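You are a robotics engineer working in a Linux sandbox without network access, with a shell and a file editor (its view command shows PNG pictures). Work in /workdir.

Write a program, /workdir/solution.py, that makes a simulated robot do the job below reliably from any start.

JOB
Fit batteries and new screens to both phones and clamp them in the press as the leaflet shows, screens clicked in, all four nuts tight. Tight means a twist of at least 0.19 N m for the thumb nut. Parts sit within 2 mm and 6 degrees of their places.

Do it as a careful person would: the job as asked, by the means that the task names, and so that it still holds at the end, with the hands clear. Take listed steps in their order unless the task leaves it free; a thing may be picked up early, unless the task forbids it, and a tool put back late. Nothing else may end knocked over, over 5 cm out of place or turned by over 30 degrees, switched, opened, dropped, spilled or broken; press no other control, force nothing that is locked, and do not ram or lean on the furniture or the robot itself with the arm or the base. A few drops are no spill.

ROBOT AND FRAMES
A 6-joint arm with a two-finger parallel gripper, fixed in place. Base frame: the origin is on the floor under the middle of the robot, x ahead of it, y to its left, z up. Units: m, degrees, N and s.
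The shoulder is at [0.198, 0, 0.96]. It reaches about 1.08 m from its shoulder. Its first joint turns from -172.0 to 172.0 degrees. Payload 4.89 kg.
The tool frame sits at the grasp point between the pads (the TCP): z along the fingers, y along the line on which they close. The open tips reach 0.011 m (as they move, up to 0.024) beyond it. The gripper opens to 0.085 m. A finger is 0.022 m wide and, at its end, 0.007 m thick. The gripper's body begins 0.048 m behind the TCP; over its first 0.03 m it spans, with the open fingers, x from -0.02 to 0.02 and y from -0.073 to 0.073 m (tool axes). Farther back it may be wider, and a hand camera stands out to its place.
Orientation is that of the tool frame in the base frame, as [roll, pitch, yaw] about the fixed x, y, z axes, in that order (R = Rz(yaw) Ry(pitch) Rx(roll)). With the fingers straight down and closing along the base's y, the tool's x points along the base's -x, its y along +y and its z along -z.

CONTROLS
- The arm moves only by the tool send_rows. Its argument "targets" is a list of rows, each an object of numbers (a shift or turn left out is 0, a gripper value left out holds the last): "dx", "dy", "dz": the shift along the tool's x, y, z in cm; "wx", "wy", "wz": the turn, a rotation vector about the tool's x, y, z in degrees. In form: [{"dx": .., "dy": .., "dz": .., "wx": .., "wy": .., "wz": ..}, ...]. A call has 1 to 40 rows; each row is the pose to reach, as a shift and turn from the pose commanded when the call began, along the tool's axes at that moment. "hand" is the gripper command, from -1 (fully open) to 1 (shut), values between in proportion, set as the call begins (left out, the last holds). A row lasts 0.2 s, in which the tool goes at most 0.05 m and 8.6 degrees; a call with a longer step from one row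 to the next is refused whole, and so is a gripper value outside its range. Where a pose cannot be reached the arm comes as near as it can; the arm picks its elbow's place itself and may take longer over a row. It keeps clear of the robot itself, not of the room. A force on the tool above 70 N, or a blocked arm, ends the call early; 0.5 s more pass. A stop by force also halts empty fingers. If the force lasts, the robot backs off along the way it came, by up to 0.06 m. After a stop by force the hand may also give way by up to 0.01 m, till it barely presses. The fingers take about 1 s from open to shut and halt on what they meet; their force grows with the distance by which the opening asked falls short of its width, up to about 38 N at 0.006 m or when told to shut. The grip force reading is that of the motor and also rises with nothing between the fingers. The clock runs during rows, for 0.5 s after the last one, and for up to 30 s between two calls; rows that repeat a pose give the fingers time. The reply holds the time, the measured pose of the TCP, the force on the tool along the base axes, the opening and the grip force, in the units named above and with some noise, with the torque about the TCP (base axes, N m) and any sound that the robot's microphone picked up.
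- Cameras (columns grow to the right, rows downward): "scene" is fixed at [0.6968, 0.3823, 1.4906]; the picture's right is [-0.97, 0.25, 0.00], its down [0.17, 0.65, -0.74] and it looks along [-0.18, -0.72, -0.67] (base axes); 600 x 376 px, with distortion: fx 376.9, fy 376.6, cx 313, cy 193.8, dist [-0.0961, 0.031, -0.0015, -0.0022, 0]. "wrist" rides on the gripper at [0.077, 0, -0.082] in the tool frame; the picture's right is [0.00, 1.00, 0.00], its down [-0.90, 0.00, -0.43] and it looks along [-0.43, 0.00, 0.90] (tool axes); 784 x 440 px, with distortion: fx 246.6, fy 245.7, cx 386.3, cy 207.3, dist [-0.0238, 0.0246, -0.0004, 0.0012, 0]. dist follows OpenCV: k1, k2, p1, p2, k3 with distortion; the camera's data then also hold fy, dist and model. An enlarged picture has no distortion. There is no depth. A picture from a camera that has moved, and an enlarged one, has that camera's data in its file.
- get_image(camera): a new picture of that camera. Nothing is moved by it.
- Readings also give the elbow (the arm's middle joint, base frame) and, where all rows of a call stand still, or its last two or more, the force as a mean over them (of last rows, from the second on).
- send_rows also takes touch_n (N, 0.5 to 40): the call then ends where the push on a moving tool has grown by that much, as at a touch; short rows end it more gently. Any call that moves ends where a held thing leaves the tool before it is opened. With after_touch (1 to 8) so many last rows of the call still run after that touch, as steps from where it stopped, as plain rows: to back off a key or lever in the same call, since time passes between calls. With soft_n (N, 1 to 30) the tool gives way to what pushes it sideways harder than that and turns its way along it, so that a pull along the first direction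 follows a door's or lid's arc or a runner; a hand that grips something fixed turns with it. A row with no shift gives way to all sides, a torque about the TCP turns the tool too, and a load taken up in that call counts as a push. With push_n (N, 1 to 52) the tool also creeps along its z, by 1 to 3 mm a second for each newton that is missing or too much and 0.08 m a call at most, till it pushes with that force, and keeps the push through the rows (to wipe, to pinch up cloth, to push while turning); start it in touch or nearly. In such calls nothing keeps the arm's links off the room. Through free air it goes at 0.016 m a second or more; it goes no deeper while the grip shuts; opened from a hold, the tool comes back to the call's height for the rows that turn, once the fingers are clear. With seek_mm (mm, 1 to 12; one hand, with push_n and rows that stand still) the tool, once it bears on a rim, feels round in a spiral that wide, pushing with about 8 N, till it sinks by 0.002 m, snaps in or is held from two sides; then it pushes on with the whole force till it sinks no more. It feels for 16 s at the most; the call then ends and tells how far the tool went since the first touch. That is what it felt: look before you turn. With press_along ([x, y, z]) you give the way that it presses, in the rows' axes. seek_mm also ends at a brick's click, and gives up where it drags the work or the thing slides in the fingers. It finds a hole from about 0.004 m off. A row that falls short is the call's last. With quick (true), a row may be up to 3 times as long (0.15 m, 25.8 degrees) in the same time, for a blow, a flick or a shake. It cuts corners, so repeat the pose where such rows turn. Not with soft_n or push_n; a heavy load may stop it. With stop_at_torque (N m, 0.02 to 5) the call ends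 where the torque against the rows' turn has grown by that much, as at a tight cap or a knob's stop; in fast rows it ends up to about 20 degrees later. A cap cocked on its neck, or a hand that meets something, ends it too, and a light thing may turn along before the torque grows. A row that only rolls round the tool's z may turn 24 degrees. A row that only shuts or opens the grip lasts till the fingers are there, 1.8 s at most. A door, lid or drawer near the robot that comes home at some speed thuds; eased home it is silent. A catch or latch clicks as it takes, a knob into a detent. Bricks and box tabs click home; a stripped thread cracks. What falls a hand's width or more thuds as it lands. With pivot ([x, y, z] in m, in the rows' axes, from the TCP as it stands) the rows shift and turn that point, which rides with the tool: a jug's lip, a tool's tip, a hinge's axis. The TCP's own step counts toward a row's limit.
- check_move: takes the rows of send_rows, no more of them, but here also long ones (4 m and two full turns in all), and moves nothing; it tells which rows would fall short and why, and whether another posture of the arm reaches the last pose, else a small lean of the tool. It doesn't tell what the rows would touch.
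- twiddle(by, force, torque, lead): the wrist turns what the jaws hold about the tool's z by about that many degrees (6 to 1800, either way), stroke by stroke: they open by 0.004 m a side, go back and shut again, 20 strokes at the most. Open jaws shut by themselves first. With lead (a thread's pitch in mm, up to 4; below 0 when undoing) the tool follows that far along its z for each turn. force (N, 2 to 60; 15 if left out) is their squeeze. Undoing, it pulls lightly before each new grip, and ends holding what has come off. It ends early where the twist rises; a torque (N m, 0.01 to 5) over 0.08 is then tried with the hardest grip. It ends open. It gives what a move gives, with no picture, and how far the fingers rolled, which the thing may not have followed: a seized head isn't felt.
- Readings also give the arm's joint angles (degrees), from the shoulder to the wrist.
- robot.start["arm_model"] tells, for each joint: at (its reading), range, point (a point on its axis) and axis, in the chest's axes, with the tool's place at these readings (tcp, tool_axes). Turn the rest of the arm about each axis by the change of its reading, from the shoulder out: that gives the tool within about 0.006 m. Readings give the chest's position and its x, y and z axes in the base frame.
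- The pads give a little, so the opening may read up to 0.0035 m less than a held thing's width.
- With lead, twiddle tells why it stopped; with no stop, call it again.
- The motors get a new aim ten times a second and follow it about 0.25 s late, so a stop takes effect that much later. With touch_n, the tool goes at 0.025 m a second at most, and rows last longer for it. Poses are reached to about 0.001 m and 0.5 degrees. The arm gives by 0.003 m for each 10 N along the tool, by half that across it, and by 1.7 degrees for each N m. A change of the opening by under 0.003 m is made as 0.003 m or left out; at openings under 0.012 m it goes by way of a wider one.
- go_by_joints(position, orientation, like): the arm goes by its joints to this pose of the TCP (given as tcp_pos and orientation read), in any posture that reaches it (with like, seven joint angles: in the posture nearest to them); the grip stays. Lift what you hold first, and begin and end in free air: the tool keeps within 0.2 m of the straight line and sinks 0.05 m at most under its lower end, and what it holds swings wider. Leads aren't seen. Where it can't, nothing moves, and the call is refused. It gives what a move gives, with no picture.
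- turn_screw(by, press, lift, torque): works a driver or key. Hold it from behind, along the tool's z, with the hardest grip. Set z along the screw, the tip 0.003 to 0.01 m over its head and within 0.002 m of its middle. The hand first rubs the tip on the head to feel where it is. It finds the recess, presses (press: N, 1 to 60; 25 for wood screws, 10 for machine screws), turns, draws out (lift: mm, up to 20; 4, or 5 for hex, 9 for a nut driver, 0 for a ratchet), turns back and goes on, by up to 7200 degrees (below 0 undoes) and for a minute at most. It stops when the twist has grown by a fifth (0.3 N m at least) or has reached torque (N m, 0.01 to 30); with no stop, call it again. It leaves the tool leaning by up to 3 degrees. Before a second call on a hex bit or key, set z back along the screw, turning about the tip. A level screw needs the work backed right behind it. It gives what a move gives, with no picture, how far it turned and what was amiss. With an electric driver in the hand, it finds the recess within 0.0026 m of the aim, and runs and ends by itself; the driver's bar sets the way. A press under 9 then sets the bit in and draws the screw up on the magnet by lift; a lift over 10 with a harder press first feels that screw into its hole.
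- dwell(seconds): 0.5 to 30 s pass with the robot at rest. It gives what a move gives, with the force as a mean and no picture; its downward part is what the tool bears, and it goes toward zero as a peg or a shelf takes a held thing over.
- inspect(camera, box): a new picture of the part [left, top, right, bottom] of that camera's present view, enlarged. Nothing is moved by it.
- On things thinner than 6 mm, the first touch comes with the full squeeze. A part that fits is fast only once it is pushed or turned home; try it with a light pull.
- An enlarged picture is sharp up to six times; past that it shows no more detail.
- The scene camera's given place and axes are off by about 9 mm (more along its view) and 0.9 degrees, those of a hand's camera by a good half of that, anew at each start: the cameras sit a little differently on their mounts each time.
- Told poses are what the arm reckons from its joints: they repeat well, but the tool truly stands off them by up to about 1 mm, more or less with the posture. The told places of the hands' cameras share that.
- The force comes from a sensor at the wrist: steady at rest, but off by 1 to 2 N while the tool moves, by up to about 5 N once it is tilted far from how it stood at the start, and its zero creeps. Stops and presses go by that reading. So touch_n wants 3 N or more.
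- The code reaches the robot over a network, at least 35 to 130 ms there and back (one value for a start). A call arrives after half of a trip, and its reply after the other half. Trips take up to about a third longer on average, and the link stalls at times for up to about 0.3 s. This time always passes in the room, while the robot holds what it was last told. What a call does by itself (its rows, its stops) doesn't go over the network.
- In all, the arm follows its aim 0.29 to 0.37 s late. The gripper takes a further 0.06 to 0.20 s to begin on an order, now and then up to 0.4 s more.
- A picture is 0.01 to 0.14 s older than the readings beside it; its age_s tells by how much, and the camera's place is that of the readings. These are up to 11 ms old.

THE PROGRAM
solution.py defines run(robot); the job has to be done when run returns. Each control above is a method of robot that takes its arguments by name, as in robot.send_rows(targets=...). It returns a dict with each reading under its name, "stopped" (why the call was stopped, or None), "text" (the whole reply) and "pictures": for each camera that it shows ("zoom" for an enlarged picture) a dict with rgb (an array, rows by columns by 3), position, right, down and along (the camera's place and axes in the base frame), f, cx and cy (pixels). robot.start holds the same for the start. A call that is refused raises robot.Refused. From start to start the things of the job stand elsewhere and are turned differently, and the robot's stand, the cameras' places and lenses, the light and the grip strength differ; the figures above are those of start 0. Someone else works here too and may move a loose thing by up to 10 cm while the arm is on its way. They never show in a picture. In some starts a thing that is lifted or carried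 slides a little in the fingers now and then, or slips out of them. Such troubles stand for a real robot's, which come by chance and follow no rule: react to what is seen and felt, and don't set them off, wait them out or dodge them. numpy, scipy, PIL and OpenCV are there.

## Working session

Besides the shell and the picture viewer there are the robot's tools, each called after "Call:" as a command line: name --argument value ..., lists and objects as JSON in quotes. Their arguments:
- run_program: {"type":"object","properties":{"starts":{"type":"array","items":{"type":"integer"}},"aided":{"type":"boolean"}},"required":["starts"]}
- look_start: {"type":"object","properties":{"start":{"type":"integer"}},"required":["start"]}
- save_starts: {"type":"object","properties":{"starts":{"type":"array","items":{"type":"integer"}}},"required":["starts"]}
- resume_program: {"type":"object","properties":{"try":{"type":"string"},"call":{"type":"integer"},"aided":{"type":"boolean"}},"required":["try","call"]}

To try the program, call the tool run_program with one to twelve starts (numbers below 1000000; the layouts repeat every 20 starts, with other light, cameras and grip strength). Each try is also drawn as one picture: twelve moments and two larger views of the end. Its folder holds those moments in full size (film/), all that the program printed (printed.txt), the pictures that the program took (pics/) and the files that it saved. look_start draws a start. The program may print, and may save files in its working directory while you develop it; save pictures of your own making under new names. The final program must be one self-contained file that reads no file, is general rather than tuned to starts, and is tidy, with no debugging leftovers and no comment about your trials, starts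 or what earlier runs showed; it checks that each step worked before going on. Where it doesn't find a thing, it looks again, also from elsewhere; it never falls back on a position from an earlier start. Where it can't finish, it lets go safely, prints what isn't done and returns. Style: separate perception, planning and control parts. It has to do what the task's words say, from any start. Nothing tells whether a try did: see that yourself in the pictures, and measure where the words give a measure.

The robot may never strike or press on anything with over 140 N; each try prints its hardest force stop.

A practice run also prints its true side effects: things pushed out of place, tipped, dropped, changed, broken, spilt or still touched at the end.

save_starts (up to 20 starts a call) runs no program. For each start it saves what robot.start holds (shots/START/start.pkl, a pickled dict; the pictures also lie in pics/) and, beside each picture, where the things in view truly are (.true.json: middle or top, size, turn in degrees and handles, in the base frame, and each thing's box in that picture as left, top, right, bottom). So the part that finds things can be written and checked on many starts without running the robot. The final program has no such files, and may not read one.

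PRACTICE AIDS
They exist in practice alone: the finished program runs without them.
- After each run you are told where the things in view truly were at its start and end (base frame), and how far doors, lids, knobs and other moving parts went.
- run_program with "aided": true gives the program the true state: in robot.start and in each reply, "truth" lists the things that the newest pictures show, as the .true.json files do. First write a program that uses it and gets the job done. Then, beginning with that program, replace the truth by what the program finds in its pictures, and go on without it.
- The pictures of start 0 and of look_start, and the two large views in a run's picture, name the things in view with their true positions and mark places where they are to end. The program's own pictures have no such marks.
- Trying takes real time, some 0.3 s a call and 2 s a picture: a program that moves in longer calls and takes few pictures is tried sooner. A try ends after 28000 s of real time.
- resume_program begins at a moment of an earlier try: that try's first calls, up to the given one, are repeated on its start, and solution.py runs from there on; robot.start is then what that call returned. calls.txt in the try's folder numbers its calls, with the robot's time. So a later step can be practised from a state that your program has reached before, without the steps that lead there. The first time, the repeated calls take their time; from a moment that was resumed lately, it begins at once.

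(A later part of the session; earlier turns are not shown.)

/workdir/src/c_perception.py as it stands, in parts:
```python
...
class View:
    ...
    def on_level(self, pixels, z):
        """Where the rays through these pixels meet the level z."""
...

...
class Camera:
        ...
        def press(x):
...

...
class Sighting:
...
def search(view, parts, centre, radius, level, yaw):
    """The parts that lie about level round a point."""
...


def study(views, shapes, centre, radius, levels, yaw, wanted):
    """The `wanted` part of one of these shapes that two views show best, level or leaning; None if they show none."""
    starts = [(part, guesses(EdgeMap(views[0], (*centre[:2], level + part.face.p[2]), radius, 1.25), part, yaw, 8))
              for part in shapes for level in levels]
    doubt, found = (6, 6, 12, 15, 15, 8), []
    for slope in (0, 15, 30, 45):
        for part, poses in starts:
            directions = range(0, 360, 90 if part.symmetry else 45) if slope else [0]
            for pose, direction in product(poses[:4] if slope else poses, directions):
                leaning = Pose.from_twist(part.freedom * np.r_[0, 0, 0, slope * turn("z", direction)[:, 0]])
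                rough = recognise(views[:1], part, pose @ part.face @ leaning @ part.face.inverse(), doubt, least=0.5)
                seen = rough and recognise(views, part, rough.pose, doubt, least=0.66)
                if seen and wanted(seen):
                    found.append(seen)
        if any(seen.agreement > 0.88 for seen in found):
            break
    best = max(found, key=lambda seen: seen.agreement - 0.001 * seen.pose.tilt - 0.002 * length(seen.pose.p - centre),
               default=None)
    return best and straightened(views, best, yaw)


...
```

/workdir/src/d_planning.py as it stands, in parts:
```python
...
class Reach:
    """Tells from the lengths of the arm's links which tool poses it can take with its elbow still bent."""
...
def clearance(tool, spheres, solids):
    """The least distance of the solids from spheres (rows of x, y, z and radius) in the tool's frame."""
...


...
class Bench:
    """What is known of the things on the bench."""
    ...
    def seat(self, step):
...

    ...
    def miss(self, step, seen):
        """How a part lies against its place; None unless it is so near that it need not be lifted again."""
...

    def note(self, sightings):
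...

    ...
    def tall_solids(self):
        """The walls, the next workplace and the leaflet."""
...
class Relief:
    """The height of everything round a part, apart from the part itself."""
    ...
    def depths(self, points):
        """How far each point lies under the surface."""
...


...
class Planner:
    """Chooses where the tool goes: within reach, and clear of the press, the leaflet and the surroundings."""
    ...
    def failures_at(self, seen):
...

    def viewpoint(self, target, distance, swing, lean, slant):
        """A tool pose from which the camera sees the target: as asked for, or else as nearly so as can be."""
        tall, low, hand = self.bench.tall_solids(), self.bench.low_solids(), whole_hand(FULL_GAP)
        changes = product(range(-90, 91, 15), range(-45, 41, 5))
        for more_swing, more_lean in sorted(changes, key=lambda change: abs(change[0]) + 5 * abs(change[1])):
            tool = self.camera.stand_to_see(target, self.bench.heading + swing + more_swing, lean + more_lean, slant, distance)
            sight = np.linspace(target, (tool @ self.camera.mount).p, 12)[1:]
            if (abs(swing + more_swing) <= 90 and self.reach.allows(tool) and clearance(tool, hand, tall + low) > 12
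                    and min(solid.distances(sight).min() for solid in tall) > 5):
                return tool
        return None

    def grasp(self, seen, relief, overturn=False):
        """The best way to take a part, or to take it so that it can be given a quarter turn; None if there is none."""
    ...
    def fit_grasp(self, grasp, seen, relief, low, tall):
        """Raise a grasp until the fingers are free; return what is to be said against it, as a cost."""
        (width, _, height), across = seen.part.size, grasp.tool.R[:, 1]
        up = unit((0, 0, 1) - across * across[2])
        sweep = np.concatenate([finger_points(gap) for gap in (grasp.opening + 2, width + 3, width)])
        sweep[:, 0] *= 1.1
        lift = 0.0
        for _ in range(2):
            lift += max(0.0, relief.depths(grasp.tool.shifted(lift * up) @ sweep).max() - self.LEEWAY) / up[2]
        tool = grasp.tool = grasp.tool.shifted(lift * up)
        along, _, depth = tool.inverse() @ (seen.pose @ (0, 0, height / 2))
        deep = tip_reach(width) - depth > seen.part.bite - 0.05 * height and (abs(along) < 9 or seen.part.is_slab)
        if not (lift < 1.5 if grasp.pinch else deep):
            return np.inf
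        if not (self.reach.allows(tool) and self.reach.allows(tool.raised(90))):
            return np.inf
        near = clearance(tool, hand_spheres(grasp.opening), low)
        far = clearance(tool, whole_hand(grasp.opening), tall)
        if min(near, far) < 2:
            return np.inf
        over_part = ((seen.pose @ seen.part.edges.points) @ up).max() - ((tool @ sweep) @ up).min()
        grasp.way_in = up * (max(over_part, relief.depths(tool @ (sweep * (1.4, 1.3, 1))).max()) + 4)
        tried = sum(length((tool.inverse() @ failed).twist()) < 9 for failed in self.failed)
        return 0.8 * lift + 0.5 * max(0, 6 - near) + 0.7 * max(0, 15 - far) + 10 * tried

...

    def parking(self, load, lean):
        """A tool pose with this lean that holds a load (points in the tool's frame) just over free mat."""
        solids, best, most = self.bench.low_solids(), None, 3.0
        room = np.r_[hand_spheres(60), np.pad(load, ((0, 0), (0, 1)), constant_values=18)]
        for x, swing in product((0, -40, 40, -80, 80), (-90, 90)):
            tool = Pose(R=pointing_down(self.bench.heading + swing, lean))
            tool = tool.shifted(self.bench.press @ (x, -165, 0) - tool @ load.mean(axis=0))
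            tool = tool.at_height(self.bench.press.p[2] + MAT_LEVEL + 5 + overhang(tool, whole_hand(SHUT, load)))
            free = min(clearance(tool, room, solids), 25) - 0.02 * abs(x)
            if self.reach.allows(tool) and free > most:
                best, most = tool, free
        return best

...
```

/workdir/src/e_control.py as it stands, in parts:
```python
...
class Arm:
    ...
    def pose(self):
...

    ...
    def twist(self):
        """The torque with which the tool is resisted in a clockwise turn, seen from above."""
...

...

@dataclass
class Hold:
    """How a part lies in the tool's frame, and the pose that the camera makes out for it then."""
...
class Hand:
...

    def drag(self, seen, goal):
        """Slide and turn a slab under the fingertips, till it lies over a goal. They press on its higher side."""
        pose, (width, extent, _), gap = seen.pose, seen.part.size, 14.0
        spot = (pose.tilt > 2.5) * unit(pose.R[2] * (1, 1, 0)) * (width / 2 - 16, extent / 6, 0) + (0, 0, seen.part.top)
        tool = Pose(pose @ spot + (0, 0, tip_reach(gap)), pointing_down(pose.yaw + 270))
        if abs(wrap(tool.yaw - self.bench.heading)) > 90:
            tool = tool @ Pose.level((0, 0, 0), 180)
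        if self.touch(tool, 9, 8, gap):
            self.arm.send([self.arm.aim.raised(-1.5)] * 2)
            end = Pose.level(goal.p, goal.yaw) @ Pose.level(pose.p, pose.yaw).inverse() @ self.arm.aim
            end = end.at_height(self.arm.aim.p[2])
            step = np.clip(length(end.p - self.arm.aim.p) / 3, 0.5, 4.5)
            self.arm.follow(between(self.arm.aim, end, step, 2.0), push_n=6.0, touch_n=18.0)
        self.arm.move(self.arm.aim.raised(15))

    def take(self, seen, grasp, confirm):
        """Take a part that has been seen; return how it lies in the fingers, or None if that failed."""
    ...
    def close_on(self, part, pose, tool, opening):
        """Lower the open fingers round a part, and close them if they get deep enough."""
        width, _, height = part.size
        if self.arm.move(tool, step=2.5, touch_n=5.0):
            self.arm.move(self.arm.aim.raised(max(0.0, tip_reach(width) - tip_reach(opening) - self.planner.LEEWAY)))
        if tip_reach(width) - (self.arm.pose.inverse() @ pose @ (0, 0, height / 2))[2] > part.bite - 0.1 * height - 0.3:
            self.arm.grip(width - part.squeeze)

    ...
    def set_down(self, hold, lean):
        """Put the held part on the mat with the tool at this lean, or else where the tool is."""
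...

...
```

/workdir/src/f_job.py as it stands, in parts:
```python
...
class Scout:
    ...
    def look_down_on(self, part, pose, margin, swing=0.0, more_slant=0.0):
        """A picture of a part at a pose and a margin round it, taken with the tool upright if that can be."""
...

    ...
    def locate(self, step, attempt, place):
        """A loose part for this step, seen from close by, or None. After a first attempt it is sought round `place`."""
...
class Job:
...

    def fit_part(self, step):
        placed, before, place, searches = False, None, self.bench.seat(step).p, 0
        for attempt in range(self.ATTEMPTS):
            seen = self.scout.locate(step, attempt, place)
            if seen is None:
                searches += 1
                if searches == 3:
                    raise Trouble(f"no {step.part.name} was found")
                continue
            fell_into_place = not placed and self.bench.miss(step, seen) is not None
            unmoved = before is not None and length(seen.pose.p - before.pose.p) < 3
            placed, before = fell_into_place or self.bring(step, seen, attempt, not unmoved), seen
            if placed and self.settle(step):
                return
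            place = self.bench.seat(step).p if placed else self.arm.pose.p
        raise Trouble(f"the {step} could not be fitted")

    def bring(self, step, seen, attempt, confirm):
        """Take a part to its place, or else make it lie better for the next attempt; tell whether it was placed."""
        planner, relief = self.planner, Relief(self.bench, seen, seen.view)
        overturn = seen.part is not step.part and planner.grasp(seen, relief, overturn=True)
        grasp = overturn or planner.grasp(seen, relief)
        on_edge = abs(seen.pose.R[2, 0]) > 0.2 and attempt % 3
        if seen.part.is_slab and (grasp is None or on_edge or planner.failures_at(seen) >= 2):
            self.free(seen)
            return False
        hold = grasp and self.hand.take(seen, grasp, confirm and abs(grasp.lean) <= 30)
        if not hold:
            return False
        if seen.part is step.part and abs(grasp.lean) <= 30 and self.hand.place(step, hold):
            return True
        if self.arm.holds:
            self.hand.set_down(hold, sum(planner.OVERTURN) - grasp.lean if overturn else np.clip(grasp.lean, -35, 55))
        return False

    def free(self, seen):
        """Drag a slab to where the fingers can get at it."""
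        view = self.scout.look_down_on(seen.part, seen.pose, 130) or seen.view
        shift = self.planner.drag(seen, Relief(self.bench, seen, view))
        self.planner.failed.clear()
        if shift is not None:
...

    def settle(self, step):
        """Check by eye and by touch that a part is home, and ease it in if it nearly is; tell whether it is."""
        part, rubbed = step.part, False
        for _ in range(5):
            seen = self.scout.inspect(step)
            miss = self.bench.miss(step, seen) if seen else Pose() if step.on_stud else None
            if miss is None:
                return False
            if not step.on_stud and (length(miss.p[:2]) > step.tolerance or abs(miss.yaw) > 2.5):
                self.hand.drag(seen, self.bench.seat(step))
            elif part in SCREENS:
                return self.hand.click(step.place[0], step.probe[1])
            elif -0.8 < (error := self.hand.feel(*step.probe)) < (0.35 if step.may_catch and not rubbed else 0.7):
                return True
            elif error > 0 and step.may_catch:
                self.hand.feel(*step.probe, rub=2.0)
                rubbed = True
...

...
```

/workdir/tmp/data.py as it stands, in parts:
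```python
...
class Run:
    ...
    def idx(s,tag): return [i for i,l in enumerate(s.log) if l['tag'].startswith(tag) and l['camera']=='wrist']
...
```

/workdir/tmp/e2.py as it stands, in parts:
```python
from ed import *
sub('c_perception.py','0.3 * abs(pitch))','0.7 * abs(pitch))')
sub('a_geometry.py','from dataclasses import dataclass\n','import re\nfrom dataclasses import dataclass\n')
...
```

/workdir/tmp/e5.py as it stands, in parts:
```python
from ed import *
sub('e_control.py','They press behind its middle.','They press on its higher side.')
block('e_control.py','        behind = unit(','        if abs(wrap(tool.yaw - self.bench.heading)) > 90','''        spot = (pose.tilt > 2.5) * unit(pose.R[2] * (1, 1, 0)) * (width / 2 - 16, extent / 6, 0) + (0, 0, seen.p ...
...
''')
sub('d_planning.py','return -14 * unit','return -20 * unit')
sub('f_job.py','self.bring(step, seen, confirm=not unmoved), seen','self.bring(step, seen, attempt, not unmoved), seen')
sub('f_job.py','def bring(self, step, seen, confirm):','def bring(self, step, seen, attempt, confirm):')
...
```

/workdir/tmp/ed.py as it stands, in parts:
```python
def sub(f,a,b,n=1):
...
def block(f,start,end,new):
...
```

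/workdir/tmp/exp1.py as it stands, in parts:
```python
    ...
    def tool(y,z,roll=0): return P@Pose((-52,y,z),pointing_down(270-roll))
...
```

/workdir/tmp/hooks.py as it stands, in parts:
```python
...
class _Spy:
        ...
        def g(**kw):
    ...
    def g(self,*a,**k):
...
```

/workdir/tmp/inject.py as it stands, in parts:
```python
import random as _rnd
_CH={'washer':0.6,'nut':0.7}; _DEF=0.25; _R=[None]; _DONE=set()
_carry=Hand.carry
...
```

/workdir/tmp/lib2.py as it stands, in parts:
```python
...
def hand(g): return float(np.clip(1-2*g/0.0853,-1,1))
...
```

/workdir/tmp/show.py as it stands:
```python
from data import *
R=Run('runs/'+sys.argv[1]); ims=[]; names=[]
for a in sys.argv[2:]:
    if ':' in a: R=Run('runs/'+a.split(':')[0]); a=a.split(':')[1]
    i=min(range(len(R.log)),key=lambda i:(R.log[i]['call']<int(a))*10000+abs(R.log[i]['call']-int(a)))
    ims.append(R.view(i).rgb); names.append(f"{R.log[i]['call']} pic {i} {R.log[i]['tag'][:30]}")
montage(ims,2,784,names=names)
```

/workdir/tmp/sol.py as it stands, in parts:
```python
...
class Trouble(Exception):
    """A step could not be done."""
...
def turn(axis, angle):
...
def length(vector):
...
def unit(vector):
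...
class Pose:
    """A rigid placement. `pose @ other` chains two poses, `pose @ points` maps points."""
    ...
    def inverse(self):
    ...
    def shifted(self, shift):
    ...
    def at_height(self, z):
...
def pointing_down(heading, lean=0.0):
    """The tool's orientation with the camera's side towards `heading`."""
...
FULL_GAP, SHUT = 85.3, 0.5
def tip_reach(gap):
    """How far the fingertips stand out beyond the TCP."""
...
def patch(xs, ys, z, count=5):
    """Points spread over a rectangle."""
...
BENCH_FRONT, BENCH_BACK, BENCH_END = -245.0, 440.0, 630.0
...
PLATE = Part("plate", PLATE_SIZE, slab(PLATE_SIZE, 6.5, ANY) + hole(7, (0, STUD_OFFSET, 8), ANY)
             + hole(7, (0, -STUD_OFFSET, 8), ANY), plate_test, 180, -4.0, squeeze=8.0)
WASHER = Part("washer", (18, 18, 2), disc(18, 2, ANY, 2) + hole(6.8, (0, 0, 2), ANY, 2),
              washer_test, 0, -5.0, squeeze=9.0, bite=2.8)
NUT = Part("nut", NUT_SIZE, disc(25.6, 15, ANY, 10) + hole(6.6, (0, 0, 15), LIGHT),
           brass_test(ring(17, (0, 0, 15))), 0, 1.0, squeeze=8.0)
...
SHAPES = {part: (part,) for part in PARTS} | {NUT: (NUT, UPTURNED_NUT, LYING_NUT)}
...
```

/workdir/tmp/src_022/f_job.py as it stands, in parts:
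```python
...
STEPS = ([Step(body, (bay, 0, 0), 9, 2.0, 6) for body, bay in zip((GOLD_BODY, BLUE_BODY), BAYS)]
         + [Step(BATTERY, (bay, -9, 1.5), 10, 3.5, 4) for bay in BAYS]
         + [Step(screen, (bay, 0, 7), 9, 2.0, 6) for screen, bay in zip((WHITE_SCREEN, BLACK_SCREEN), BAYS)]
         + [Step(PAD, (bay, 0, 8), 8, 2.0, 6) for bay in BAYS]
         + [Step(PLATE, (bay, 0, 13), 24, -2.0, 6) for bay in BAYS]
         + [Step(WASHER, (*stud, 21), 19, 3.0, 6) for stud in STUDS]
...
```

```bash
cd /workdir && cat > tmp/e6.py <<'EOF'
from ed import *
sub('d_planning.py','''@dataclass
class Grasp:''','''def bite(part, pose, tool):
    """By how much the fingertips of a tool that has closed on a part pass its middle, more than they need to."""
    tips = tool @ (0, 0, tip_reach(part.size[0]))
    middle = pose @ (0, (pose.inverse() @ tips)[1] if part.is_slab else 0, part.size[2] / 2)
    return (tips - middle) @ tool.R[:, 2] - part.bite


@dataclass
class Grasp:''')
sub('d_planning.py','''        along, _, depth = tool.inverse() @ (seen.pose @ (0, 0, height / 2))
        deep = tip_reach(width) - depth > seen.part.bite - 0.05 * height and (abs(along) < 9 or seen.part.is_slab)
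        if not (lift < 1.5 if grasp.pinch else deep):
''','''        centred = seen.part.is_slab or abs((tool.inverse() @ seen.pose @ (0, 0, height / 2))[0]) < 9
        if not (lift < 1.5 if grasp.pinch else centred and bite(seen.part, seen.pose, tool) > -0.05 * height):
''')
sub('e_control.py','''        if tip_reach(width) - (self.arm.pose.inverse() @ pose @ (0, 0, height / 2))[2] > part.bite - 0.1 * height - 0.3:''','''        if bite(part, pose, self.arm.pose) > -0.1 * height - 0.3:''')
block('d_planning.py','    def drag(self, seen','    def parking(','''    def drag(self, seen, relief, stuck):
        """The shift that is likely to lay a flat part level and free it for the fingers: up its support, or else away."""
        pose, (width, extent, _) = seen.pose, seen.part.size
        underside = pose @ patch((3 - width / 2, width / 2 - 3), (3 - extent / 2, extent / 2 - 3), 0, 24)
        if seen.part.is_slab and pose.tilt > 4 and not stuck:
            uphill, upper_edge = -20 * unit(pose.R[:, 2] * (1, 1, 0)), underside[np.argsort(-underside[:, 2])[:48]]
            if relief.depths(upper_edge + uphill).max() < 1.5:
                return uphill
        level = Pose.level(pose.p, pose.yaw).at_height(underside[:, 2].min())
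        room = level @ patch((-width / 2 - 14, width / 2 + 14), (-25, 25), 0, 14)

        def is_free(shift):
            on_bench = (self.bench.press.inverse() @ (pose.p + shift))[1] > BENCH_FRONT + 60
            return on_bench and relief.depths(underside + shift).max() < 2.5

        directions = [turn("z", self.bench.press.yaw + angle)[:, 0] for angle in range(0, 360, 15)]
        shifts = [shift for direction in directions for shift in takewhile(is_free, np.outer(range(4, 200, 4), direction))]
        return min(shifts, key=lambda shift: np.mean(relief.depths(room + shift) > 2.5) + 0.001 * length(shift), default=None)

''')
sub('e_control.py','''"""Slide and turn a slab under''','''"""Slide and turn a flat part under''')
sub('e_control.py','seen.pose, seen.part.size, 14.0','seen.pose, seen.part.size, 14.0 if seen.part.is_slab else SHUT')
sub('e_control.py','pointing_down(pose.yaw + 270))','pointing_down(pose.yaw + 90 * seen.part.is_slab))')
sub('c_perception.py','for slope in (0, 15, 30, 45):','for slope in (0, 15, 30, 45, 65, 90) if WASHER in shapes else (0, 15, 30, 45):')
EOF
cd tmp && python e6.py && cd .. && ./build.sh && python tmp/t9.py runs/031_start27 washer | sed -E 's/array|\[ +/[/g; s/ +/ /g' | cut -c1-130 | awk '{ if ($0 ~ /None -> None/) n++; else print } END {print n, "empty"}'
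```

```text
031_start27 109 25 truth ([([-329., 14., 0.]), 0) -> ('washer', 0, 1.0) [0.8 0.5 -0.1] 0s
031_start27 115 25 truth ([([-379., 19., 0.]), 0) -> ('washer', 0, 1.0) [0.2 0.2 -0.7] 0s
031_start27 121 25 truth ([([292., 7., 0.]), 0) -> ('washer', 0, 0.99) [0.7 0.5 -0.3] 0s
031_start27 125 90 truth ([([183., -60., -8.]), 0) -> ('washer', 0, 0.92) [-0. 0.4 0.2] 1s
031_start27 127 25 truth ([([183., -60., -8.]), 0) -> ('washer', 0, 0.95) [-0.1 0.4 0. ] 0s
031_start27 130 90 truth ([([182., -66., -8.]), 0) -> ('washer', 0, 0.88) [0.1 0.2 -0.8] 11s
031_start27 132 25 truth ([([182., -66., -8.]), 0) -> ('washer', 0, 0.94) [-0.1 0.1 0.3] 0s
031_start27 138 25 truth ([([343., 7., 0.]), 0) -> ('washer', 0, 0.95) [-0.3 -0. 0.1] 0s
031_start27 142 90 truth ([([220., 37., -2.]), 49) -> ('washer', 49, 0.9) [0.1 0.1 0.4] 5s
031_start27 144 25 truth ([([220., 37., -2.]), 49) -> ('washer', 49, 0.95) [0.2 0.1 0.7] 2s
031_start27 147 90 truth ([([220., 37., -2.]), 49) -> ('washer', 49, 0.9) [0. 0.1 0.1] 3s
031_start27 149 25 truth ([([220., 37., -2.]), 49) -> ('washer', 49, 0.97) [0.1 0.1 0.1] 1s
031_start27 151 90 truth ([([220., 35., -2.]), 55) -> ('washer', 56, 0.91) [-0.5 0.6 0.6] 3s
031_start27 153 25 truth ([([220., 35., -2.]), 55) -> ('washer', 48, 0.69) [0.2 1. 0.3] 3s
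031_start27 155 90 truth ([([214., 7., -1.]), 90) -> None None 9s
031_start27 166 25 truth ([([214., 7., -1.]), 90) -> ('washer', 89, 0.67) [3.4 2.4 -4.7] 2s
031_start27 170 25 truth None -> ('washer', 89, 0.75) None 3s
031_start27 193 25 truth None -> ('washer', 87, 0.73) None 4s
031_start27 201 25 truth ([([214., 7., -1.]), 90) -> ('washer', 88, 0.73) [16.7 -3.1 -4.5] 3s
031_start27 203 90 truth ([([214., 7., -1.]), 90) -> None None 9s
031_start27 253 25 truth ([([214., 7., -1.]), 90) -> None None 2s
031_start27 261 90 truth ([([214., 7., -1.]), 90) -> None None 8s
031_start27 272 25 truth ([([214., 7., -1.]), 90) -> ('washer', 80, 0.93) [29.4 6.2 -4.3] 1s
031_start27 274 90 truth ([([214., 7., -1.]), 90) -> None None 7s
031_start27 287 25 truth ([([214., 7., -1.]), 90) -> None None 2s
031_start27 293 25 truth None -> ('washer', 85, 0.69) None 4s
031_start27 326 25 truth ([([214., 7., -1.]), 90) -> None None 2s
031_start27 328 25 truth None -> ('washer', 85, 0.68) None 4s
031_start27 332 90 truth ([([214., 7., -1.]), 90) -> None None 8s
031_start27 343 25 truth ([([214., 7., -1.]), 90) -> None None 2s
031_start27 364 25 truth None -> ('washer', 87, 0.72) None 3s
031_start27 372 25 truth ([([214., 7., -1.]), 90) -> None None 2s
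39 empty
```

```bash
cd /workdir && cat > tmp/e7.py <<'EOF'
from ed import *
sub('c_perception.py','for slope in (0, 15, 30, 45, 65, 90) if WASHER in shapes else (0, 15, 30, 45):','for slope in (0, 15, 30, 45):')
block('f_job.py','    def fit_part(self','    def settle(self','''    def fit_part(self, step):
        placed, before, place, searches = False, None, self.bench.seat(step).p, 0
        for attempt in range(self.ATTEMPTS):
            seen = self.scout.locate(step, attempt, place)
            if seen is None:
                searches += 1
                if searches == 3:
                    raise Trouble(f"no {step.part.name} was found")
                continue
            fell_into_place = not placed and self.bench.miss(step, seen) is not None
            unmoved = before is not None and length(seen.pose.p - before.pose.p) < 4
            placed, before = fell_into_place or self.bring(step, seen, attempt, unmoved), seen
            if placed and self.settle(step):
                return
            place = self.bench.seat(step).p if placed else self.arm.pose.p
        raise Trouble(f"the {step} could not be fitted")

    def bring(self, step, seen, attempt, unmoved):
        """Take a part to its place, or else make it lie better for the next attempt; tell whether it was placed."""
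        planner, relief = self.planner, Relief(self.bench, seen, seen.view)
        overturn = seen.part is not step.part and planner.grasp(seen, relief, overturn=True)
        grasp = overturn or planner.grasp(seen, relief)
        if step.part is not NUT and (grasp is None or planner.is_awkward(seen, attempt)):
            self.free(seen, stuck=unmoved and not planner.failures_at(seen))
            return False
        hold = grasp and self.hand.take(seen, grasp, confirm=not unmoved and abs(grasp.lean) <= 30)
        if not hold:
            return False
        if seen.part is step.part and abs(grasp.lean) <= 30 and self.hand.place(step, hold):
            return True
        if self.arm.holds:
            self.hand.set_down(hold, sum(planner.OVERTURN) - grasp.lean if overturn else np.clip(grasp.lean, -35, 55))
        return False

    def free(self, seen, stuck):
        """Drag a flat part to where the fingers can get at it; `stuck` if the last drag did not move it."""
        view = self.scout.look_down_on(seen.part, seen.pose, 130) or seen.view
        shift = self.planner.drag(seen, Relief(self.bench, seen, view), stuck)
        self.planner.failed.clear()
        if shift is not None:
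            self.hand.drag(seen, seen.pose.shifted(shift))

''')
sub('d_planning.py','''    def viewpoint(self''','''    def is_awkward(self, seen, attempt):
        """Whether a flat part had better be dragged than grasped."""
        if seen.part is WASHER:
            return self.failures_at(seen) >= 4 or (seen.pose.tilt > 12 and attempt % 4 > 0)
        return self.failures_at(seen) >= 2

    def viewpoint(self''')
EOF
cd tmp && python e7.py && cd .. && ./build.sh && cat > tmp/t15.py <<'EOF'
from data import *
import re
PN={p.name:p for s in SHAPES.values() for p in s}
for d,nd,lo,hi in (('031_start21',3,150,530),('031_start25',6,280,330),('027_start22',4,190,290),('027_start25',9,380,440),('031_start27',13,590,640),('027_start21',11,610,645),('027_start25',11,590,650)):
    R=Run('runs/'+d); b=Bench(R.press); b.leaflet=Pose(*R.x['leaflet']); b.done=STEPS[:nd]; P=Planner(Reach(R.x['start']),None,b)
    for i in R.idx('scan')[:6]:
        v=R.view(i); c=v.on_level(np.array([np.array(v.rgb.shape[1::-1])/2]),R.press.p[2])[0]
        if nd<10: b.note([s for s in search(v,(PLATE,),c,300,R.press.p[2]-5,R.press.yaw) if nd<8])
    for i,l in enumerate(R.log):
        e=l.get('examine')
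        if e and e[5] and e[2]==25 and lo<l['call']<hi:
            s=Sighting(PN[e[5][0]],Pose(*e[5][1]),e[5][2],R.view(i)); rel=Relief(b,s,s.view); t=time.process_time(); g=P.grasp(s,rel); t1=time.process_time()
            dr=[P.drag(s,rel,k) for k in (False,True)]; t2=time.process_time()
            print(d,l['call'],s.part.name[:5],(R.press.inverse()@s.pose).twist().round(),g and f'lean {g.lean} tips {(s.pose.inverse()@g.tool@(0,0,tip_reach(s.part.size[0]))).round(1)} open {g.opening}',[x is not None and (R.press.R.T@x)[:2].round() for x in dr],f'{t1-t:.0f}s {t2-t1:.0f}s')
EOF
python tmp/t15.py | sed -E 's/array//g; s/ +/ /g'
```

```text
031_start21 151 batte [114. -10. 3. 1. -13. 2.] lean 0 tips [0. 0.1 2. ] open 38 [([20., 2.]), ([ -0., -72.])] 0s 0s
031_start21 304 batte [122. -7. -1. -0. -39. 0.] None [([20., -0.]), ([-3., 3.])] 0s 0s
031_start21 420 batte [127. -8. -3. -0. -33. 2.] None [False, False] 0s 0s
031_start21 437 batte [125. -8. -6. 1. -14. -0.] None [False, False] 0s 0s
031_start21 453 batte [124. -8. -4. -0. -3. -0.] None [False, False] 0s 0s
031_start21 469 batte [127. -8. -7. 1. -22. -0.] None [False, False] 0s 0s
031_start21 486 batte [139. -6. -2. 0. 0. 1.] None [False, False] 0s 0s
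031_start21 502 batte [132. -8. -4. 0. -20. -2.] None [False, False] 0s 0s
031_start21 519 batte [149. -8. -2. 0. 0. -1.] None [False, False] 0s 0s
031_start25 285 pad [-115. 2. -2. 1. -14. -5.] None [([ -0., -128.]), ([ -0., -128.])] 0s 0s
031_start25 302 pad [-110. 3. -1. 0. -16. -3.] None [([ 0., -132.]), ([ 0., -132.])] 0s 0s
031_start25 319 pad [-109. 3. -1. 1. -16. -3.] None [([ 0., -132.]), ([ 0., -132.])] 0s 0s
027_start22 202 white [-211. -87. 1. 3. -22. 14.] None [([19., 5.]), ([6., 6.])] 0s 0s
027_start22 217 white [-212. -86. 1. 3. -22. 14.] None [([19., 5.]), ([12., 3.])] 0s 0s
027_start22 234 white [-202. -84. 1. 1. -21. 7.] None [([20., 3.]), ([-3., 2.])] 0s 0s
027_start22 250 white [-202. -83. 1. 1. -22. 7.] None [([20., 2.]), ([-3., 2.])] 0s 0s
027_start22 265 white [-200. -83. 1. 1. -21. 8.] None [([20., 2.]), ([-3., 3.])] 0s 0s
027_start22 281 white [-195. -81. -0. -0. -20. -2.] None [([20., -1.]), False] 0s 0s
027_start25 387 plate [137. 38. -4. -1. -18. 0.] None [([20., -1.]), ([ -0., 116.])] 0s 0s
027_start25 403 plate [137. 39. -4. -1. -18. 0.] None [([20., -1.]), ([ -0., 116.])] 0s 0s
027_start25 418 plate [137. 38. -4. -1. -18. 0.] None [([20., -1.]), ([ -0., 112.])] 0s 0s
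027_start25 435 plate [148. 38. -1. 0. 0. -0.] lean 0 tips [ 0. 0. -3.] open 68 [([4., 0.]), ([4., 0.])] 0s 0s
031_start27 594 washe [221. 37. -2. 38. -39. -84.] lean -10 tips [-0. 1.9 -2.4] open 30 [([-20., 20.]), ([-20., 20.])] 1s 0s
031_start27 610 washe [220. 37. -3. 38. -38. -84.] lean 0 tips [ 0. 3.7 -1.8] open 30 [([-20., 20.]), ([-20., 20.])] 1s 0s
031_start27 630 washe [221. 35. -2. 37. -39. -87.] lean -28 tips [-0. -9.7 5.7] open 24 [([-11., 43.]), ([-11., 43.])] 2s 0s
027_start21 619 washe [239. -29. -2. 45. -1. -2.] lean 20 tips [ 0. 0.4 -2.2] open 30 [([ -6., -23.]), ([ -6., -23.])] 0s 0s
027_start21 637 washe [239. -29. -3. 44. -1. -2.] lean 28 tips [ 0. -10. 5.5] open 24 [([ -0., -24.]), ([ -0., -24.])] 1s 0s
027_start25 595 washe [-252. -25. -3. 19. 1. 3.] lean 20 tips [-0. -5.1 -4.6] open 30 [([-10., -17.]), ([-10., -17.])] 0s 0s
027_start25 617 washe [-252. -24. -4. 23. 2. 7.] lean 15 tips [ 0. -11.2 2.7] open 24 [([ -0., -20.]), ([ -0., -20.])] 1s 0s
027_start25 642 washe [-253. -21. -4. 38. -0. -1.] lean 28 tips [ -0. -10.3 5.1] open 24 [([ -6., -23.]), ([ -6., -23.])] 1s 0s
```

```bash
cd /workdir && cat > tmp/e8.py <<'EOF'
from ed import *
sub('d_planning.py','''            return on_bench and relief.depths(underside + shift).max() < 2.5
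''','''            clear = clearance(pose.shifted(shift), spheres, tall) > 0
            return on_bench and clear and relief.depths(underside + shift).max() < 2.5
''')
sub('d_planning.py','''        room = level @ patch((-width / 2 - 14, width / 2 + 14), (-25, 25), 0, 14)
''','''        room = level @ patch((-width / 2 - 14, width / 2 + 14), (-25, 25), 0, 14)
        spheres, tall = np.array([(0, 0, 0, extent / 2 + 5), (0, 0, 80, 80)]), self.bench.tall_solids()
''')
EOF
cd tmp && python e8.py && cd .. && ./build.sh && python tmp/t15.py | grep -E "plate|pad" | sed -E 's/array//g; s/ +/ /g'; cat > tmp/noclamp.py <<'EOF'
def _noclamp(self): self.to_do.clear()
Job.clamp=_noclamp
EOF
sed -i 's/_DEF=0.25/_DEF=0.5/; s/_SEED=1/_SEED=2/' tmp/inject.py; ./build.sh tmp/hooks.py tmp/inject.py tmp/noclamp.py
```

```text
031_start25 285 pad [-115. 2. -2. 1. -14. -5.] None [([ -0., -128.]), ([ -0., -128.])] 0s 0s
031_start25 302 pad [-110. 3. -1. 0. -16. -3.] None [([ 0., -132.]), ([ 0., -132.])] 0s 0s
031_start25 319 pad [-109. 3. -1. 1. -16. -3.] None [([ 0., -132.]), ([ 0., -132.])] 0s 0s
027_start25 387 plate [137. 38. -4. -1. -18. 0.] None [([20., -1.]), ([ -0., -164.])] 0s 0s
027_start25 403 plate [137. 39. -4. -1. -18. 0.] None [([20., -1.]), ([ -0., -156.])] 0s 0s
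027_start25 418 plate [137. 38. -4. -1. -18. 0.] None [([20., -1.]), ([4., 0.])] 0s 0s
027_start25 435 plate [148. 38. -1. 0. 0. -0.] lean 0 tips [ 0. 0. -3.] open 68 [([4., 0.]), ([4., 0.])] 0s 0s
```

Call:
run_program --starts '[32,33,34,35]' --aided true

```text
start 32: the program ran to its end; ended at 332 s after 237 calls; force stops 0; side effects: none; picture: runs/032_start32/film.png
truly, at the start (base frame, m): gold phone body middle [0.43, -0.151, 0.756], turned -133.0 degrees; slim battery middle [0.586, -0.189, 0.755], turned -133.0 degrees; silicone pad middle [0.55, -0.022, 0.755], turned -133.0 degrees; press plate middle [0.558, -0.27, 0.757], turned -133.0 degrees; washer middle [0.612, -0.132, 0.754], turned -133.0 degrees; washer middle [0.646, -0.095, 0.754], turned -133.0 degrees; blue phone body middle [0.218, -0.401, 0.756], turned -141.0 degrees; slim battery middle [0.245, -0.559, 0.755], turned -141.0 degrees; silicone pad middle [0.081, -0.511, 0.755], turned -141.0 degrees; press plate middle [0.328, -0.537, 0.757], turned -141.0 degrees; washer middle [0.186, -0.581, 0.754], turned -141.0 degrees; washer middle [0.147, -0.612, 0.754], turned -141.0 degrees; white screen middle [0.49, -0.087, 0.754], turned -133.0 degrees; thumb nut middle [0.729, -0.173, 0.752], turned 53.0 degrees; thumb nut middle [0.601, 0.072, 0.747], turned 27.0 degrees; black screen middle [0.15, -0.456, 0.754], turned -141.0 degrees
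truly, at the end (base frame, m): gold phone body middle [0.448, -0.318, 0.757], turned -135.0 degrees; slim battery middle [0.586, -0.189, 0.755], turned -133.0 degrees; silicone pad middle [0.55, -0.022, 0.755], turned -133.0 degrees; press plate middle [0.558, -0.27, 0.757], turned -133.0 degrees; washer middle [0.612, -0.132, 0.754], turned -133.0 degrees; washer middle [0.646, -0.095, 0.754], turned -133.0 degrees; blue phone body middle [0.301, -0.447, 0.758], turned -128.0 degrees; slim battery middle [0.245, -0.559, 0.755], turned -141.0 degrees; silicone pad middle [0.081, -0.511, 0.755], turned -141.0 degrees; press plate middle [0.352, -0.519, 0.755], turned -114.0 degrees; washer middle [0.186, -0.581, 0.754], turned -141.0 degrees; washer middle [0.147, -0.612, 0.754], turned -141.0 degrees; white screen middle [0.49, -0.087, 0.754], turned -133.0 degrees; thumb nut middle [0.729, -0.173, 0.752], turned 53.0 degrees; thumb nut middle [0.601, 0.072, 0.747], turned 27.0 degrees; black screen middle [0.15, -0.456, 0.754], turned -141.0 degrees
Stopped: the blue phone body in the blue bay could not be fitted. Still to do: fit the blue phone body in the blue bay; fit the battery in the gold bay; fit the battery in the blue bay; fit the white screen in the gold bay; fit the black screen in the blue bay; fit the pad in the gold bay; fit the pad in the blue bay; fit the plate in the gold bay; fit the plate in the blue bay; fit the washer at the front in the gold bay; fit the washer at the back in the gold bay; fit the washer at the front in the blue bay; fit the washer at the back in the blue bay; fit the nut at the front in the gold bay; fit the nut at the back in the gold bay; fit the nut at the front in the blue bay; fit the nut at the back in the blue bay; tighten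 the nut at the front in the gold bay; tighten the nut at the back in the gold bay; tighten the nut at the front in the blue bay; tighten the nut at the back in the blue bay.
21 left; wall 396 latched [False, False]

start 33: the program ran to its end; ended at 1447 s after 995 calls; force stops 0; side effects: none; picture: runs/032_start33/film.png
truly, at the start (base frame, m): gold phone body middle [0.606, -0.224, 0.756], turned -136.0 degrees; slim battery middle [0.759, -0.27, 0.755], turned -136.0 degrees; silicone pad middle [0.732, -0.101, 0.755], turned -136.0 degrees; press plate middle [0.728, -0.349, 0.757], turned -136.0 degrees; washer middle [0.788, -0.214, 0.754], turned -136.0 degrees; washer middle [0.824, -0.179, 0.754], turned -136.0 degrees; blue phone body middle [0.332, -0.459, 0.756], turned -134.0 degrees; slim battery middle [0.379, -0.612, 0.755], turned -134.0 degrees; silicone pad middle [0.21, -0.585, 0.755], turned -134.0 degrees; press plate middle [0.458, -0.58, 0.757], turned -134.0 degrees; washer middle [0.323, -0.641, 0.754], turned -134.0 degrees; washer middle [0.288, -0.677, 0.754], turned -134.0 degrees; white screen middle [0.669, -0.162, 0.754], turned -136.0 degrees; thumb nut middle [0.712, -0.474, 0.747], turned -122.0 degrees; thumb nut middle [0.914, -0.105, 0.747], turned -63.0 degrees; black screen middle [0.271, -0.522, 0.754], turned -134.0 degrees
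truly, at the end (base frame, m): gold phone body middle [0.59, -0.389, 0.757], turned -135.0 degrees; press plate middle [0.59, -0.39, 0.771], turned -135.0 degrees; washer middle [0.534, -0.333, 0.776], turned -108.0 degrees; washer middle [0.644, -0.444, 0.776], turned -136.0 degrees; blue phone body middle [0.516, -0.462, 0.757], turned -135.0 degrees; press plate middle [0.517, -0.463, 0.771], turned -135.0 degrees; washer middle [0.461, -0.408, 0.776], turned -155.0 degrees; washer middle [0.571, -0.518, 0.776], turned -107.0 degrees; white screen middle [0.59, -0.389, 0.761], turned -135.0 degrees; thumb nut middle [0.734, -0.398, 0.758], turned 95.0 degrees; thumb nut middle [0.914, -0.105, 0.747], turned -63.0 degrees; black screen middle [0.516, -0.462, 0.761], turned -134.0 degrees; thumb nut middle [0.278, -0.808, 0.747], turned 174.0 degrees; thumb nut middle [0.133, -0.74, 0.747], turned 153.0 degrees; parts board middle [0.339, -0.588, 0.746], turned -134.0 degrees; parts board middle [0.735, -0.231, 0.746], turned -136.0 degrees
Stopped: row 1 steps farther than a row can; nothing moved. Still to do: fit the nut at the front in the gold bay; fit the nut at the back in the gold bay; fit the nut at the front in the blue bay; fit the nut at the back in the blue bay; tighten the nut at the front in the gold bay; tighten the nut at the back in the gold bay; tighten the nut at the front in the blue bay; tighten the nut at the back in the blue bay.
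8 left; wall 1719 latched [True, True]

start 34: the program ran to its end; ended at 1055 s after 717 calls; force stops 0; side effects: none; picture: runs/032_start34/film.png
truly, at the start (base frame, m): gold phone body middle [0.618, -0.125, 0.756], turned -137.0 degrees; slim battery middle [0.771, -0.173, 0.755], turned -137.0 degrees; silicone pad middle [0.745, -0.004, 0.755], turned -137.0 degrees; press plate middle [0.738, -0.252, 0.757], turned -137.0 degrees; washer middle [0.8, -0.117, 0.754], turned -137.0 degrees; washer middle [0.837, -0.082, 0.754], turned -137.0 degrees; blue phone body middle [0.376, -0.346, 0.756], turned -136.0 degrees; slim battery middle [0.416, -0.501, 0.755], turned -136.0 degrees; silicone pad middle [0.249, -0.468, 0.755], turned -136.0 degrees; press plate middle [0.497, -0.472, 0.757], turned -136.0 degrees; washer middle [0.359, -0.528, 0.754], turned -136.0 degrees; washer middle [0.323, -0.563, 0.754], turned -136.0 degrees; white screen middle [0.681, -0.064, 0.754], turned -137.0 degrees; thumb nut middle [0.702, -0.37, 0.747], turned 142.0 degrees; thumb nut middle [0.966, -0.049, 0.747], turned 7.0 degrees; black screen middle [0.312, -0.407, 0.754], turned -136.0 degrees
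truly, at the end (base frame, m): gold phone body middle [0.626, -0.283, 0.757], turned -135.0 degrees; silicone pad middle [0.625, -0.283, 0.765], turned -135.0 degrees; press plate middle [0.625, -0.283, 0.771], turned -135.0 degrees; washer middle [0.536, -0.217, 0.741], turned 113.0 degrees; washer middle [0.837, -0.082, 0.754], turned -137.0 degrees; blue phone body middle [0.552, -0.357, 0.757], turned -135.0 degrees; silicone pad middle [0.552, -0.355, 0.765], turned -136.0 degrees; press plate middle [0.552, -0.356, 0.771], turned -135.0 degrees; washer middle [0.359, -0.528, 0.754], turned -136.0 degrees; washer middle [0.323, -0.563, 0.754], turned -136.0 degrees; white screen middle [0.626, -0.283, 0.761], turned -136.0 degrees; thumb nut middle [0.702, -0.37, 0.747], turned 142.0 degrees; thumb nut middle [0.966, -0.049, 0.747], turned 7.0 degrees; black screen middle [0.552, -0.357, 0.761], turned -135.0 degrees; thumb nut middle [0.132, -0.498, 0.747], turned 161.0 degrees; thumb nut middle [0.298, -0.682, 0.747], turned -122.0 degrees
Stopped: the washer at the front in the gold bay could not be fitted. Still to do: fit the washer at the front in the gold bay; fit the washer at the back in the gold bay; fit the washer at the front in the blue bay; fit the washer at the back in the blue bay; fit the nut at the front in the gold bay; fit the nut at the back in the gold bay; fit the nut at the front in the blue bay; fit the nut at the back in the blue bay; tighten the nut at the front in the gold bay; tighten the nut at the back in the gold bay; tighten the nut at the front in the blue bay; tighten the nut at the back in the blue bay.
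12 left; wall 1062 latched [True, True]

start 35: the program ran to its end; ended at 1752 s after 1177 calls; force stops 0; side effects: none; picture: runs/032_start35/film.png
truly, at the start (base frame, m): gold phone body middle [0.621, -0.156, 0.756], turned -131.0 degrees; slim battery middle [0.777, -0.189, 0.755], turned -131.0 degrees; silicone pad middle [0.736, -0.023, 0.755], turned -131.0 degrees; press plate middle [0.753, -0.271, 0.757], turned -131.0 degrees; washer middle [0.802, -0.13, 0.754], turned -131.0 degrees; blue phone body middle [0.336, -0.374, 0.756], turned -134.0 degrees; slim battery middle [0.382, -0.528, 0.755], turned -134.0 degrees; silicone pad middle [0.213, -0.5, 0.755], turned -134.0 degrees; press plate middle [0.462, -0.497, 0.757], turned -134.0 degrees; washer middle [0.326, -0.557, 0.754], turned -134.0 degrees; washer middle [0.291, -0.593, 0.754], turned -134.0 degrees; white screen middle [0.678, -0.089, 0.754], turned -131.0 degrees; thumb nut middle [0.649, -0.455, 0.747], turned 10.0 degrees; thumb nut middle [0.925, -0.142, 0.752], turned 96.0 degrees; black screen middle [0.275, -0.437, 0.754], turned -134.0 degrees; thumb nut middle [0.21, -0.648, 0.747], turned 5.0 degrees
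truly, at the end (base frame, m): gold phone body middle [0.59, -0.318, 0.757], turned -135.0 degrees; silicone pad middle [0.59, -0.318, 0.765], turned -135.0 degrees; press plate middle [0.59, -0.319, 0.771], turned -135.0 degrees; washer middle [0.645, -0.373, 0.776], turned -166.0 degrees; blue phone body middle [0.516, -0.392, 0.757], turned -135.0 degrees; press plate middle [0.517, -0.392, 0.771], turned -135.0 degrees; washer middle [0.572, -0.446, 0.776], turned 153.0 degrees; white screen middle [0.59, -0.318, 0.761], turned -135.0 degrees; thumb nut middle [0.535, -0.263, 0.791], turned -27.0 degrees; thumb nut middle [0.571, -0.447, 0.791], turned -68.0 degrees; black screen middle [0.516, -0.392, 0.761], turned -135.0 degrees; thumb nut middle [0.461, -0.337, 0.791], turned 11.0 degrees; thumb nut middle [0.645, -0.373, 0.791], turned -54.0 degrees; parts board middle [0.341, -0.505, 0.746], turned -135.0 degrees; parts board middle [0.751, -0.151, 0.746], turned -131.0 degrees; leaflet middle [0.75, -0.606, 0.873], turned -141.0 degrees
0 left; wall 1852 latched [True, True]
```

```bash
cd /workdir; python tmp/story.py 032_start32 80 | cut -c1-125 | head -30; echo; python tmp/story.py 032_start34 470 | cut -c1-125 | head -34; echo;  python tmp/story.py 032_start33 900 | cut -c1-125 | head -30; tail -12 runs/032_start33/trace.txt | cut -c1-150
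```

```text
80 < take gold phone body: [0.06 -1.33 16.35] look [0.01 -0.09 0.28 -0.32 -0.34 0.03]
87 < place gold phone body in the gold bay: True
90 < inspect gold phone body in the gold bay: <gold phone body [-52.23 0.19 0.4 -0.21 -0.1 -0.15] 1.00>
95 < feel : -0.10
95 < settle gold phone body in the gold bay: True
99 ex <blue phone body [168.97 -104.43 -1.47 0. 0. -6.06] 1.00>
99 > take blue phone body #99 lean 0 swing -6 tips [0. 0. -3.] open 70
107 < take blue phone body: [0.27 -1.3 16.87] look [0.02 -0.06 0.21 -0.02 0.01 -0. ]
111 INJECT blue phone body [50.5 0.3 38.5 127. -127.3 0.2]
111 < place blue phone body in the blue bay: False
122 ex <blue phone body [138.35 -10.28 -0.37 -0.53 -30.2 -2.01] 0.89>
122 > drag blue phone body #122 [158.3 -11. -0.4 -0.5 -30.2 -2. ]
139 ex <blue phone body [142.14 -12.93 -1.49 1.91 -24.7 4.77] 0.97>
139 > drag blue phone body #139 [162. -10.5 -1.5 1.9 -24.7 4.8]

471 INJECT washer [-120.3 -78.1 59.1 -127.1 127.3 0.2]
471 < place washer at the front in the gold bay: False
483 ex <washer [-206.51 -46.04 -9.59 0. 0. -0. ] 0.94>
483 > take washer #483 lean -15 swing -0 tips [0. 11.2 2.7] open 24
495 < take washer: None
507 ex <washer [-208.24 -46.35 -9.15 0. 0. -0. ] 0.96>
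507 > take washer #507 lean 15 swing -0 tips [0. -11.2 2.7] open 24
519 < take washer: [-11.02 1.18 24.34] look [0.02 0.17 -0.39 0.04 -0.01 0. ]
522 -50.6 -82.7 69.3 stopped in row 2: the held thing left the tool; the command
524 < place washer at the front in the gold bay: False
538 ex <washer [-35.36 -109.2 -14.39 0. 0. -0. ] 1.00>
538 > drag washer #538 [-35.4 -125.2 -14.4 0. 0. -0. ]
559 ex <washer [-35.14 -109.41 -14.11 0. 0. -0. ] 1.00>
559 > drag washer #559 [-35.1 -125.4 -14.1 0. 0. -0. ]
581 ex <washer [-35.24 -109.01 -14.12 0. 0. -0. ] 1.00>
581 > drag washer #581 [-35.2 -125. -14.1 0. 0. -0. ]
603 ex <washer [-35.31 -109.24 -13.8 0. 0. -0. ] 1.00>
603 > drag washer #603 [-35.3 -125.2 -13.8 0. 0. -0. ]
624 ex <washer [-35.4 -109.3 -14.17 0. 0. 0. ] 1.00>
624 > drag washer #624 [-35.4 -125.3 -14.2 0. 0. 0. ]
645 ex <washer [-35.26 -108.98 -14.56 0. 0. -0. ] 1.00>
645 > drag washer #645 [-45.3 -126.3 -14.6 0. 0. -0. ]
667 ex <washer [-35.36 -109.14 -14.31 0. 0. -0. ] 1.00>
667 > drag washer #667 [-35.4 -125.1 -14.3 0. 0. -0. ]
688 ex <washer [-35.05 -109.52 -13.9 0. 0. 0. ] 1.00>
688 > drag washer #688 [-35.1 -125.5 -13.9 0. 0. 0. ]
709 ex <washer [-35.24 -108.8 -14.86 0. 0. -0. ] 0.95>
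709 > drag washer #709 [-45.2 -126.1 -14.9 0. 0. -0. ]

905 ex <washer [65.03 82.29 20.97 0. 0. 0. ] 0.89>
905 > take washer #905 lean -15 swing -15 tips [-0. 11.2 2.7] open 24
913 67.2 87.3 49.1 stopped in row 3: the held thing left the tool; the command
915 < take washer: None
926 ex <washer [61.6 83.87 21.1 0. 0. 0. ] 0.81>
926 > take washer #926 lean -15 swing 0 tips [-0. 11.2 2.7] open 24
935 < take washer: None
944 ex <washer [62.87 81.1 20.82 0. 0. 0. ] 0.79>
944 > take washer #944 lean -15 swing -30 tips [-0. 11.2 2.7] open 24
951 65.9 85.9 47.4 stopped in row 3: the held thing left the tool; the command
952 66. 86. 47.4 stopped in row 3: the held thing left the tool; the command
955 < take washer: [12.52 -0. 24.46] look [0. 0. 0. 0. 0. 0.]
962 < place washer at the back in the blue bay: True
965 < inspect washer at the back in the blue bay: <washer [52.78 78.12 21.54 -0.08 0.04 -0. ] 0.74>
971 < feel : -0.40
971 < settle washer at the back in the blue bay: True
980 ex <nut [-78.1 145.98 -13.67 0. 0. -0. ] 1.00>
980 > take nut #980 lean 0 swing -0 tips [0. 0. 1.] open 37.6
991 < take nut: [0.81 -0.16 24.97] look [-0. 0.13 -0.17 -0.08 0.01 0. ]
992 -106. 46.9 56.6 stopped in row 8: the held thing left the tool; the command
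      fit (array([-0.19,  0.2 , -0.26, -0.04, -0.01,  0.  ]), 1.0)
    #987 1436.0 send {} p[-77.9 146.3  28.8] F[ 0.3  0.  -0.4] T0.0 gap 37.2/0.0
    #988 1438.5 send {'touch_n': 5.0} p[-78.4 146.6  11.2] F[ 0.9  0.5 -0.7] T0.01 gap 37.2/0.0
    #989 1440.1 send {'hand': 0.59} p[-78.4 146.6  11.3] F[ 1.   0.5 -0.5] T0.01 gap 25.2/44.4 | thumb  [-0.  0. 17.] t0
    #990 picture 228
      fit (array([ 0.16, -0.01, -0.17, -0.08,  0.01, -0.  ]), 1.0)
    #991 1441.7 send {} p[-78.5 146.6  23.3] F[-0.2  0.9 -1.6] T0.01 gap 25.2/44.8 | thumb  [-0.  0. 18.] t0
< take nut: [ 0.81 -0.16 24.97] look [-0.    0.13 -0.17 -0.08  0.01  0.  ] (10s)
> place nut at the front in the gold bay #991
    #992 1444.0 send {} p[-106.    46.9   56.6] F[ 0.2 -0.1 -0.5] T-0.01 gap 17.3/0.1 !! stopped in row 8: the held thing left the tool; the commanded
    #993 1445.1 send {'hand': -1.0} p[-106.1   46.8   68.3] F[ 0.3  0.6 -0.9] T-0.01 gap 85.2/0.1
    #994 1447.0 send {'hand': -1.0} p[ -0.  -40.5 193.8] F[ 0.6  0.3 -0.7] T-0.02 gap 85.2/0.0
```

```bash
cd /workdir && ls -t tmp/*.py | head -50 | tr '\n' ' '; echo; cat runs/026_start20/printed.txt | cut -c1-160 | head -30; cat runs/026_start24/printed.txt | cut -c1-160 | head -30; python tmp/show.py 032_start32 119 135 152 234
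```

```text
tmp/sol.py tmp/inject.py tmp/noclamp.py tmp/e8.py tmp/t15.py tmp/e7.py tmp/e6.py tmp/story.py tmp/e5.py tmp/t14.py tmp/e4.py tmp/t13.py tmp/show.py tmp/stop.py tmp/misplace.py tmp/t12.py tmp/e3.py tmp/hooks.py tmp/e2.py tmp/t11.py tmp/t10.py tmp/e1.py tmp/t8b.py tmp/t8.py tmp/t9.py tmp/slips.py tmp/slides.py tmp/t7.py tmp/exp4.py tmp/ano.py tmp/exp3.py tmp/nips.py tmp/t6.py tmp/main3.py tmp/st.py tmp/t5.py tmp/main2.py tmp/ed.py tmp/exp2.py tmp/exp1.py tmp/t4.py tmp/main1.py tmp/probe.py tmp/leaf2.py tmp/leaf.py tmp/bad.py tmp/feat.py tmp/t3.py tmp/data.py tmp/dims.py 
```

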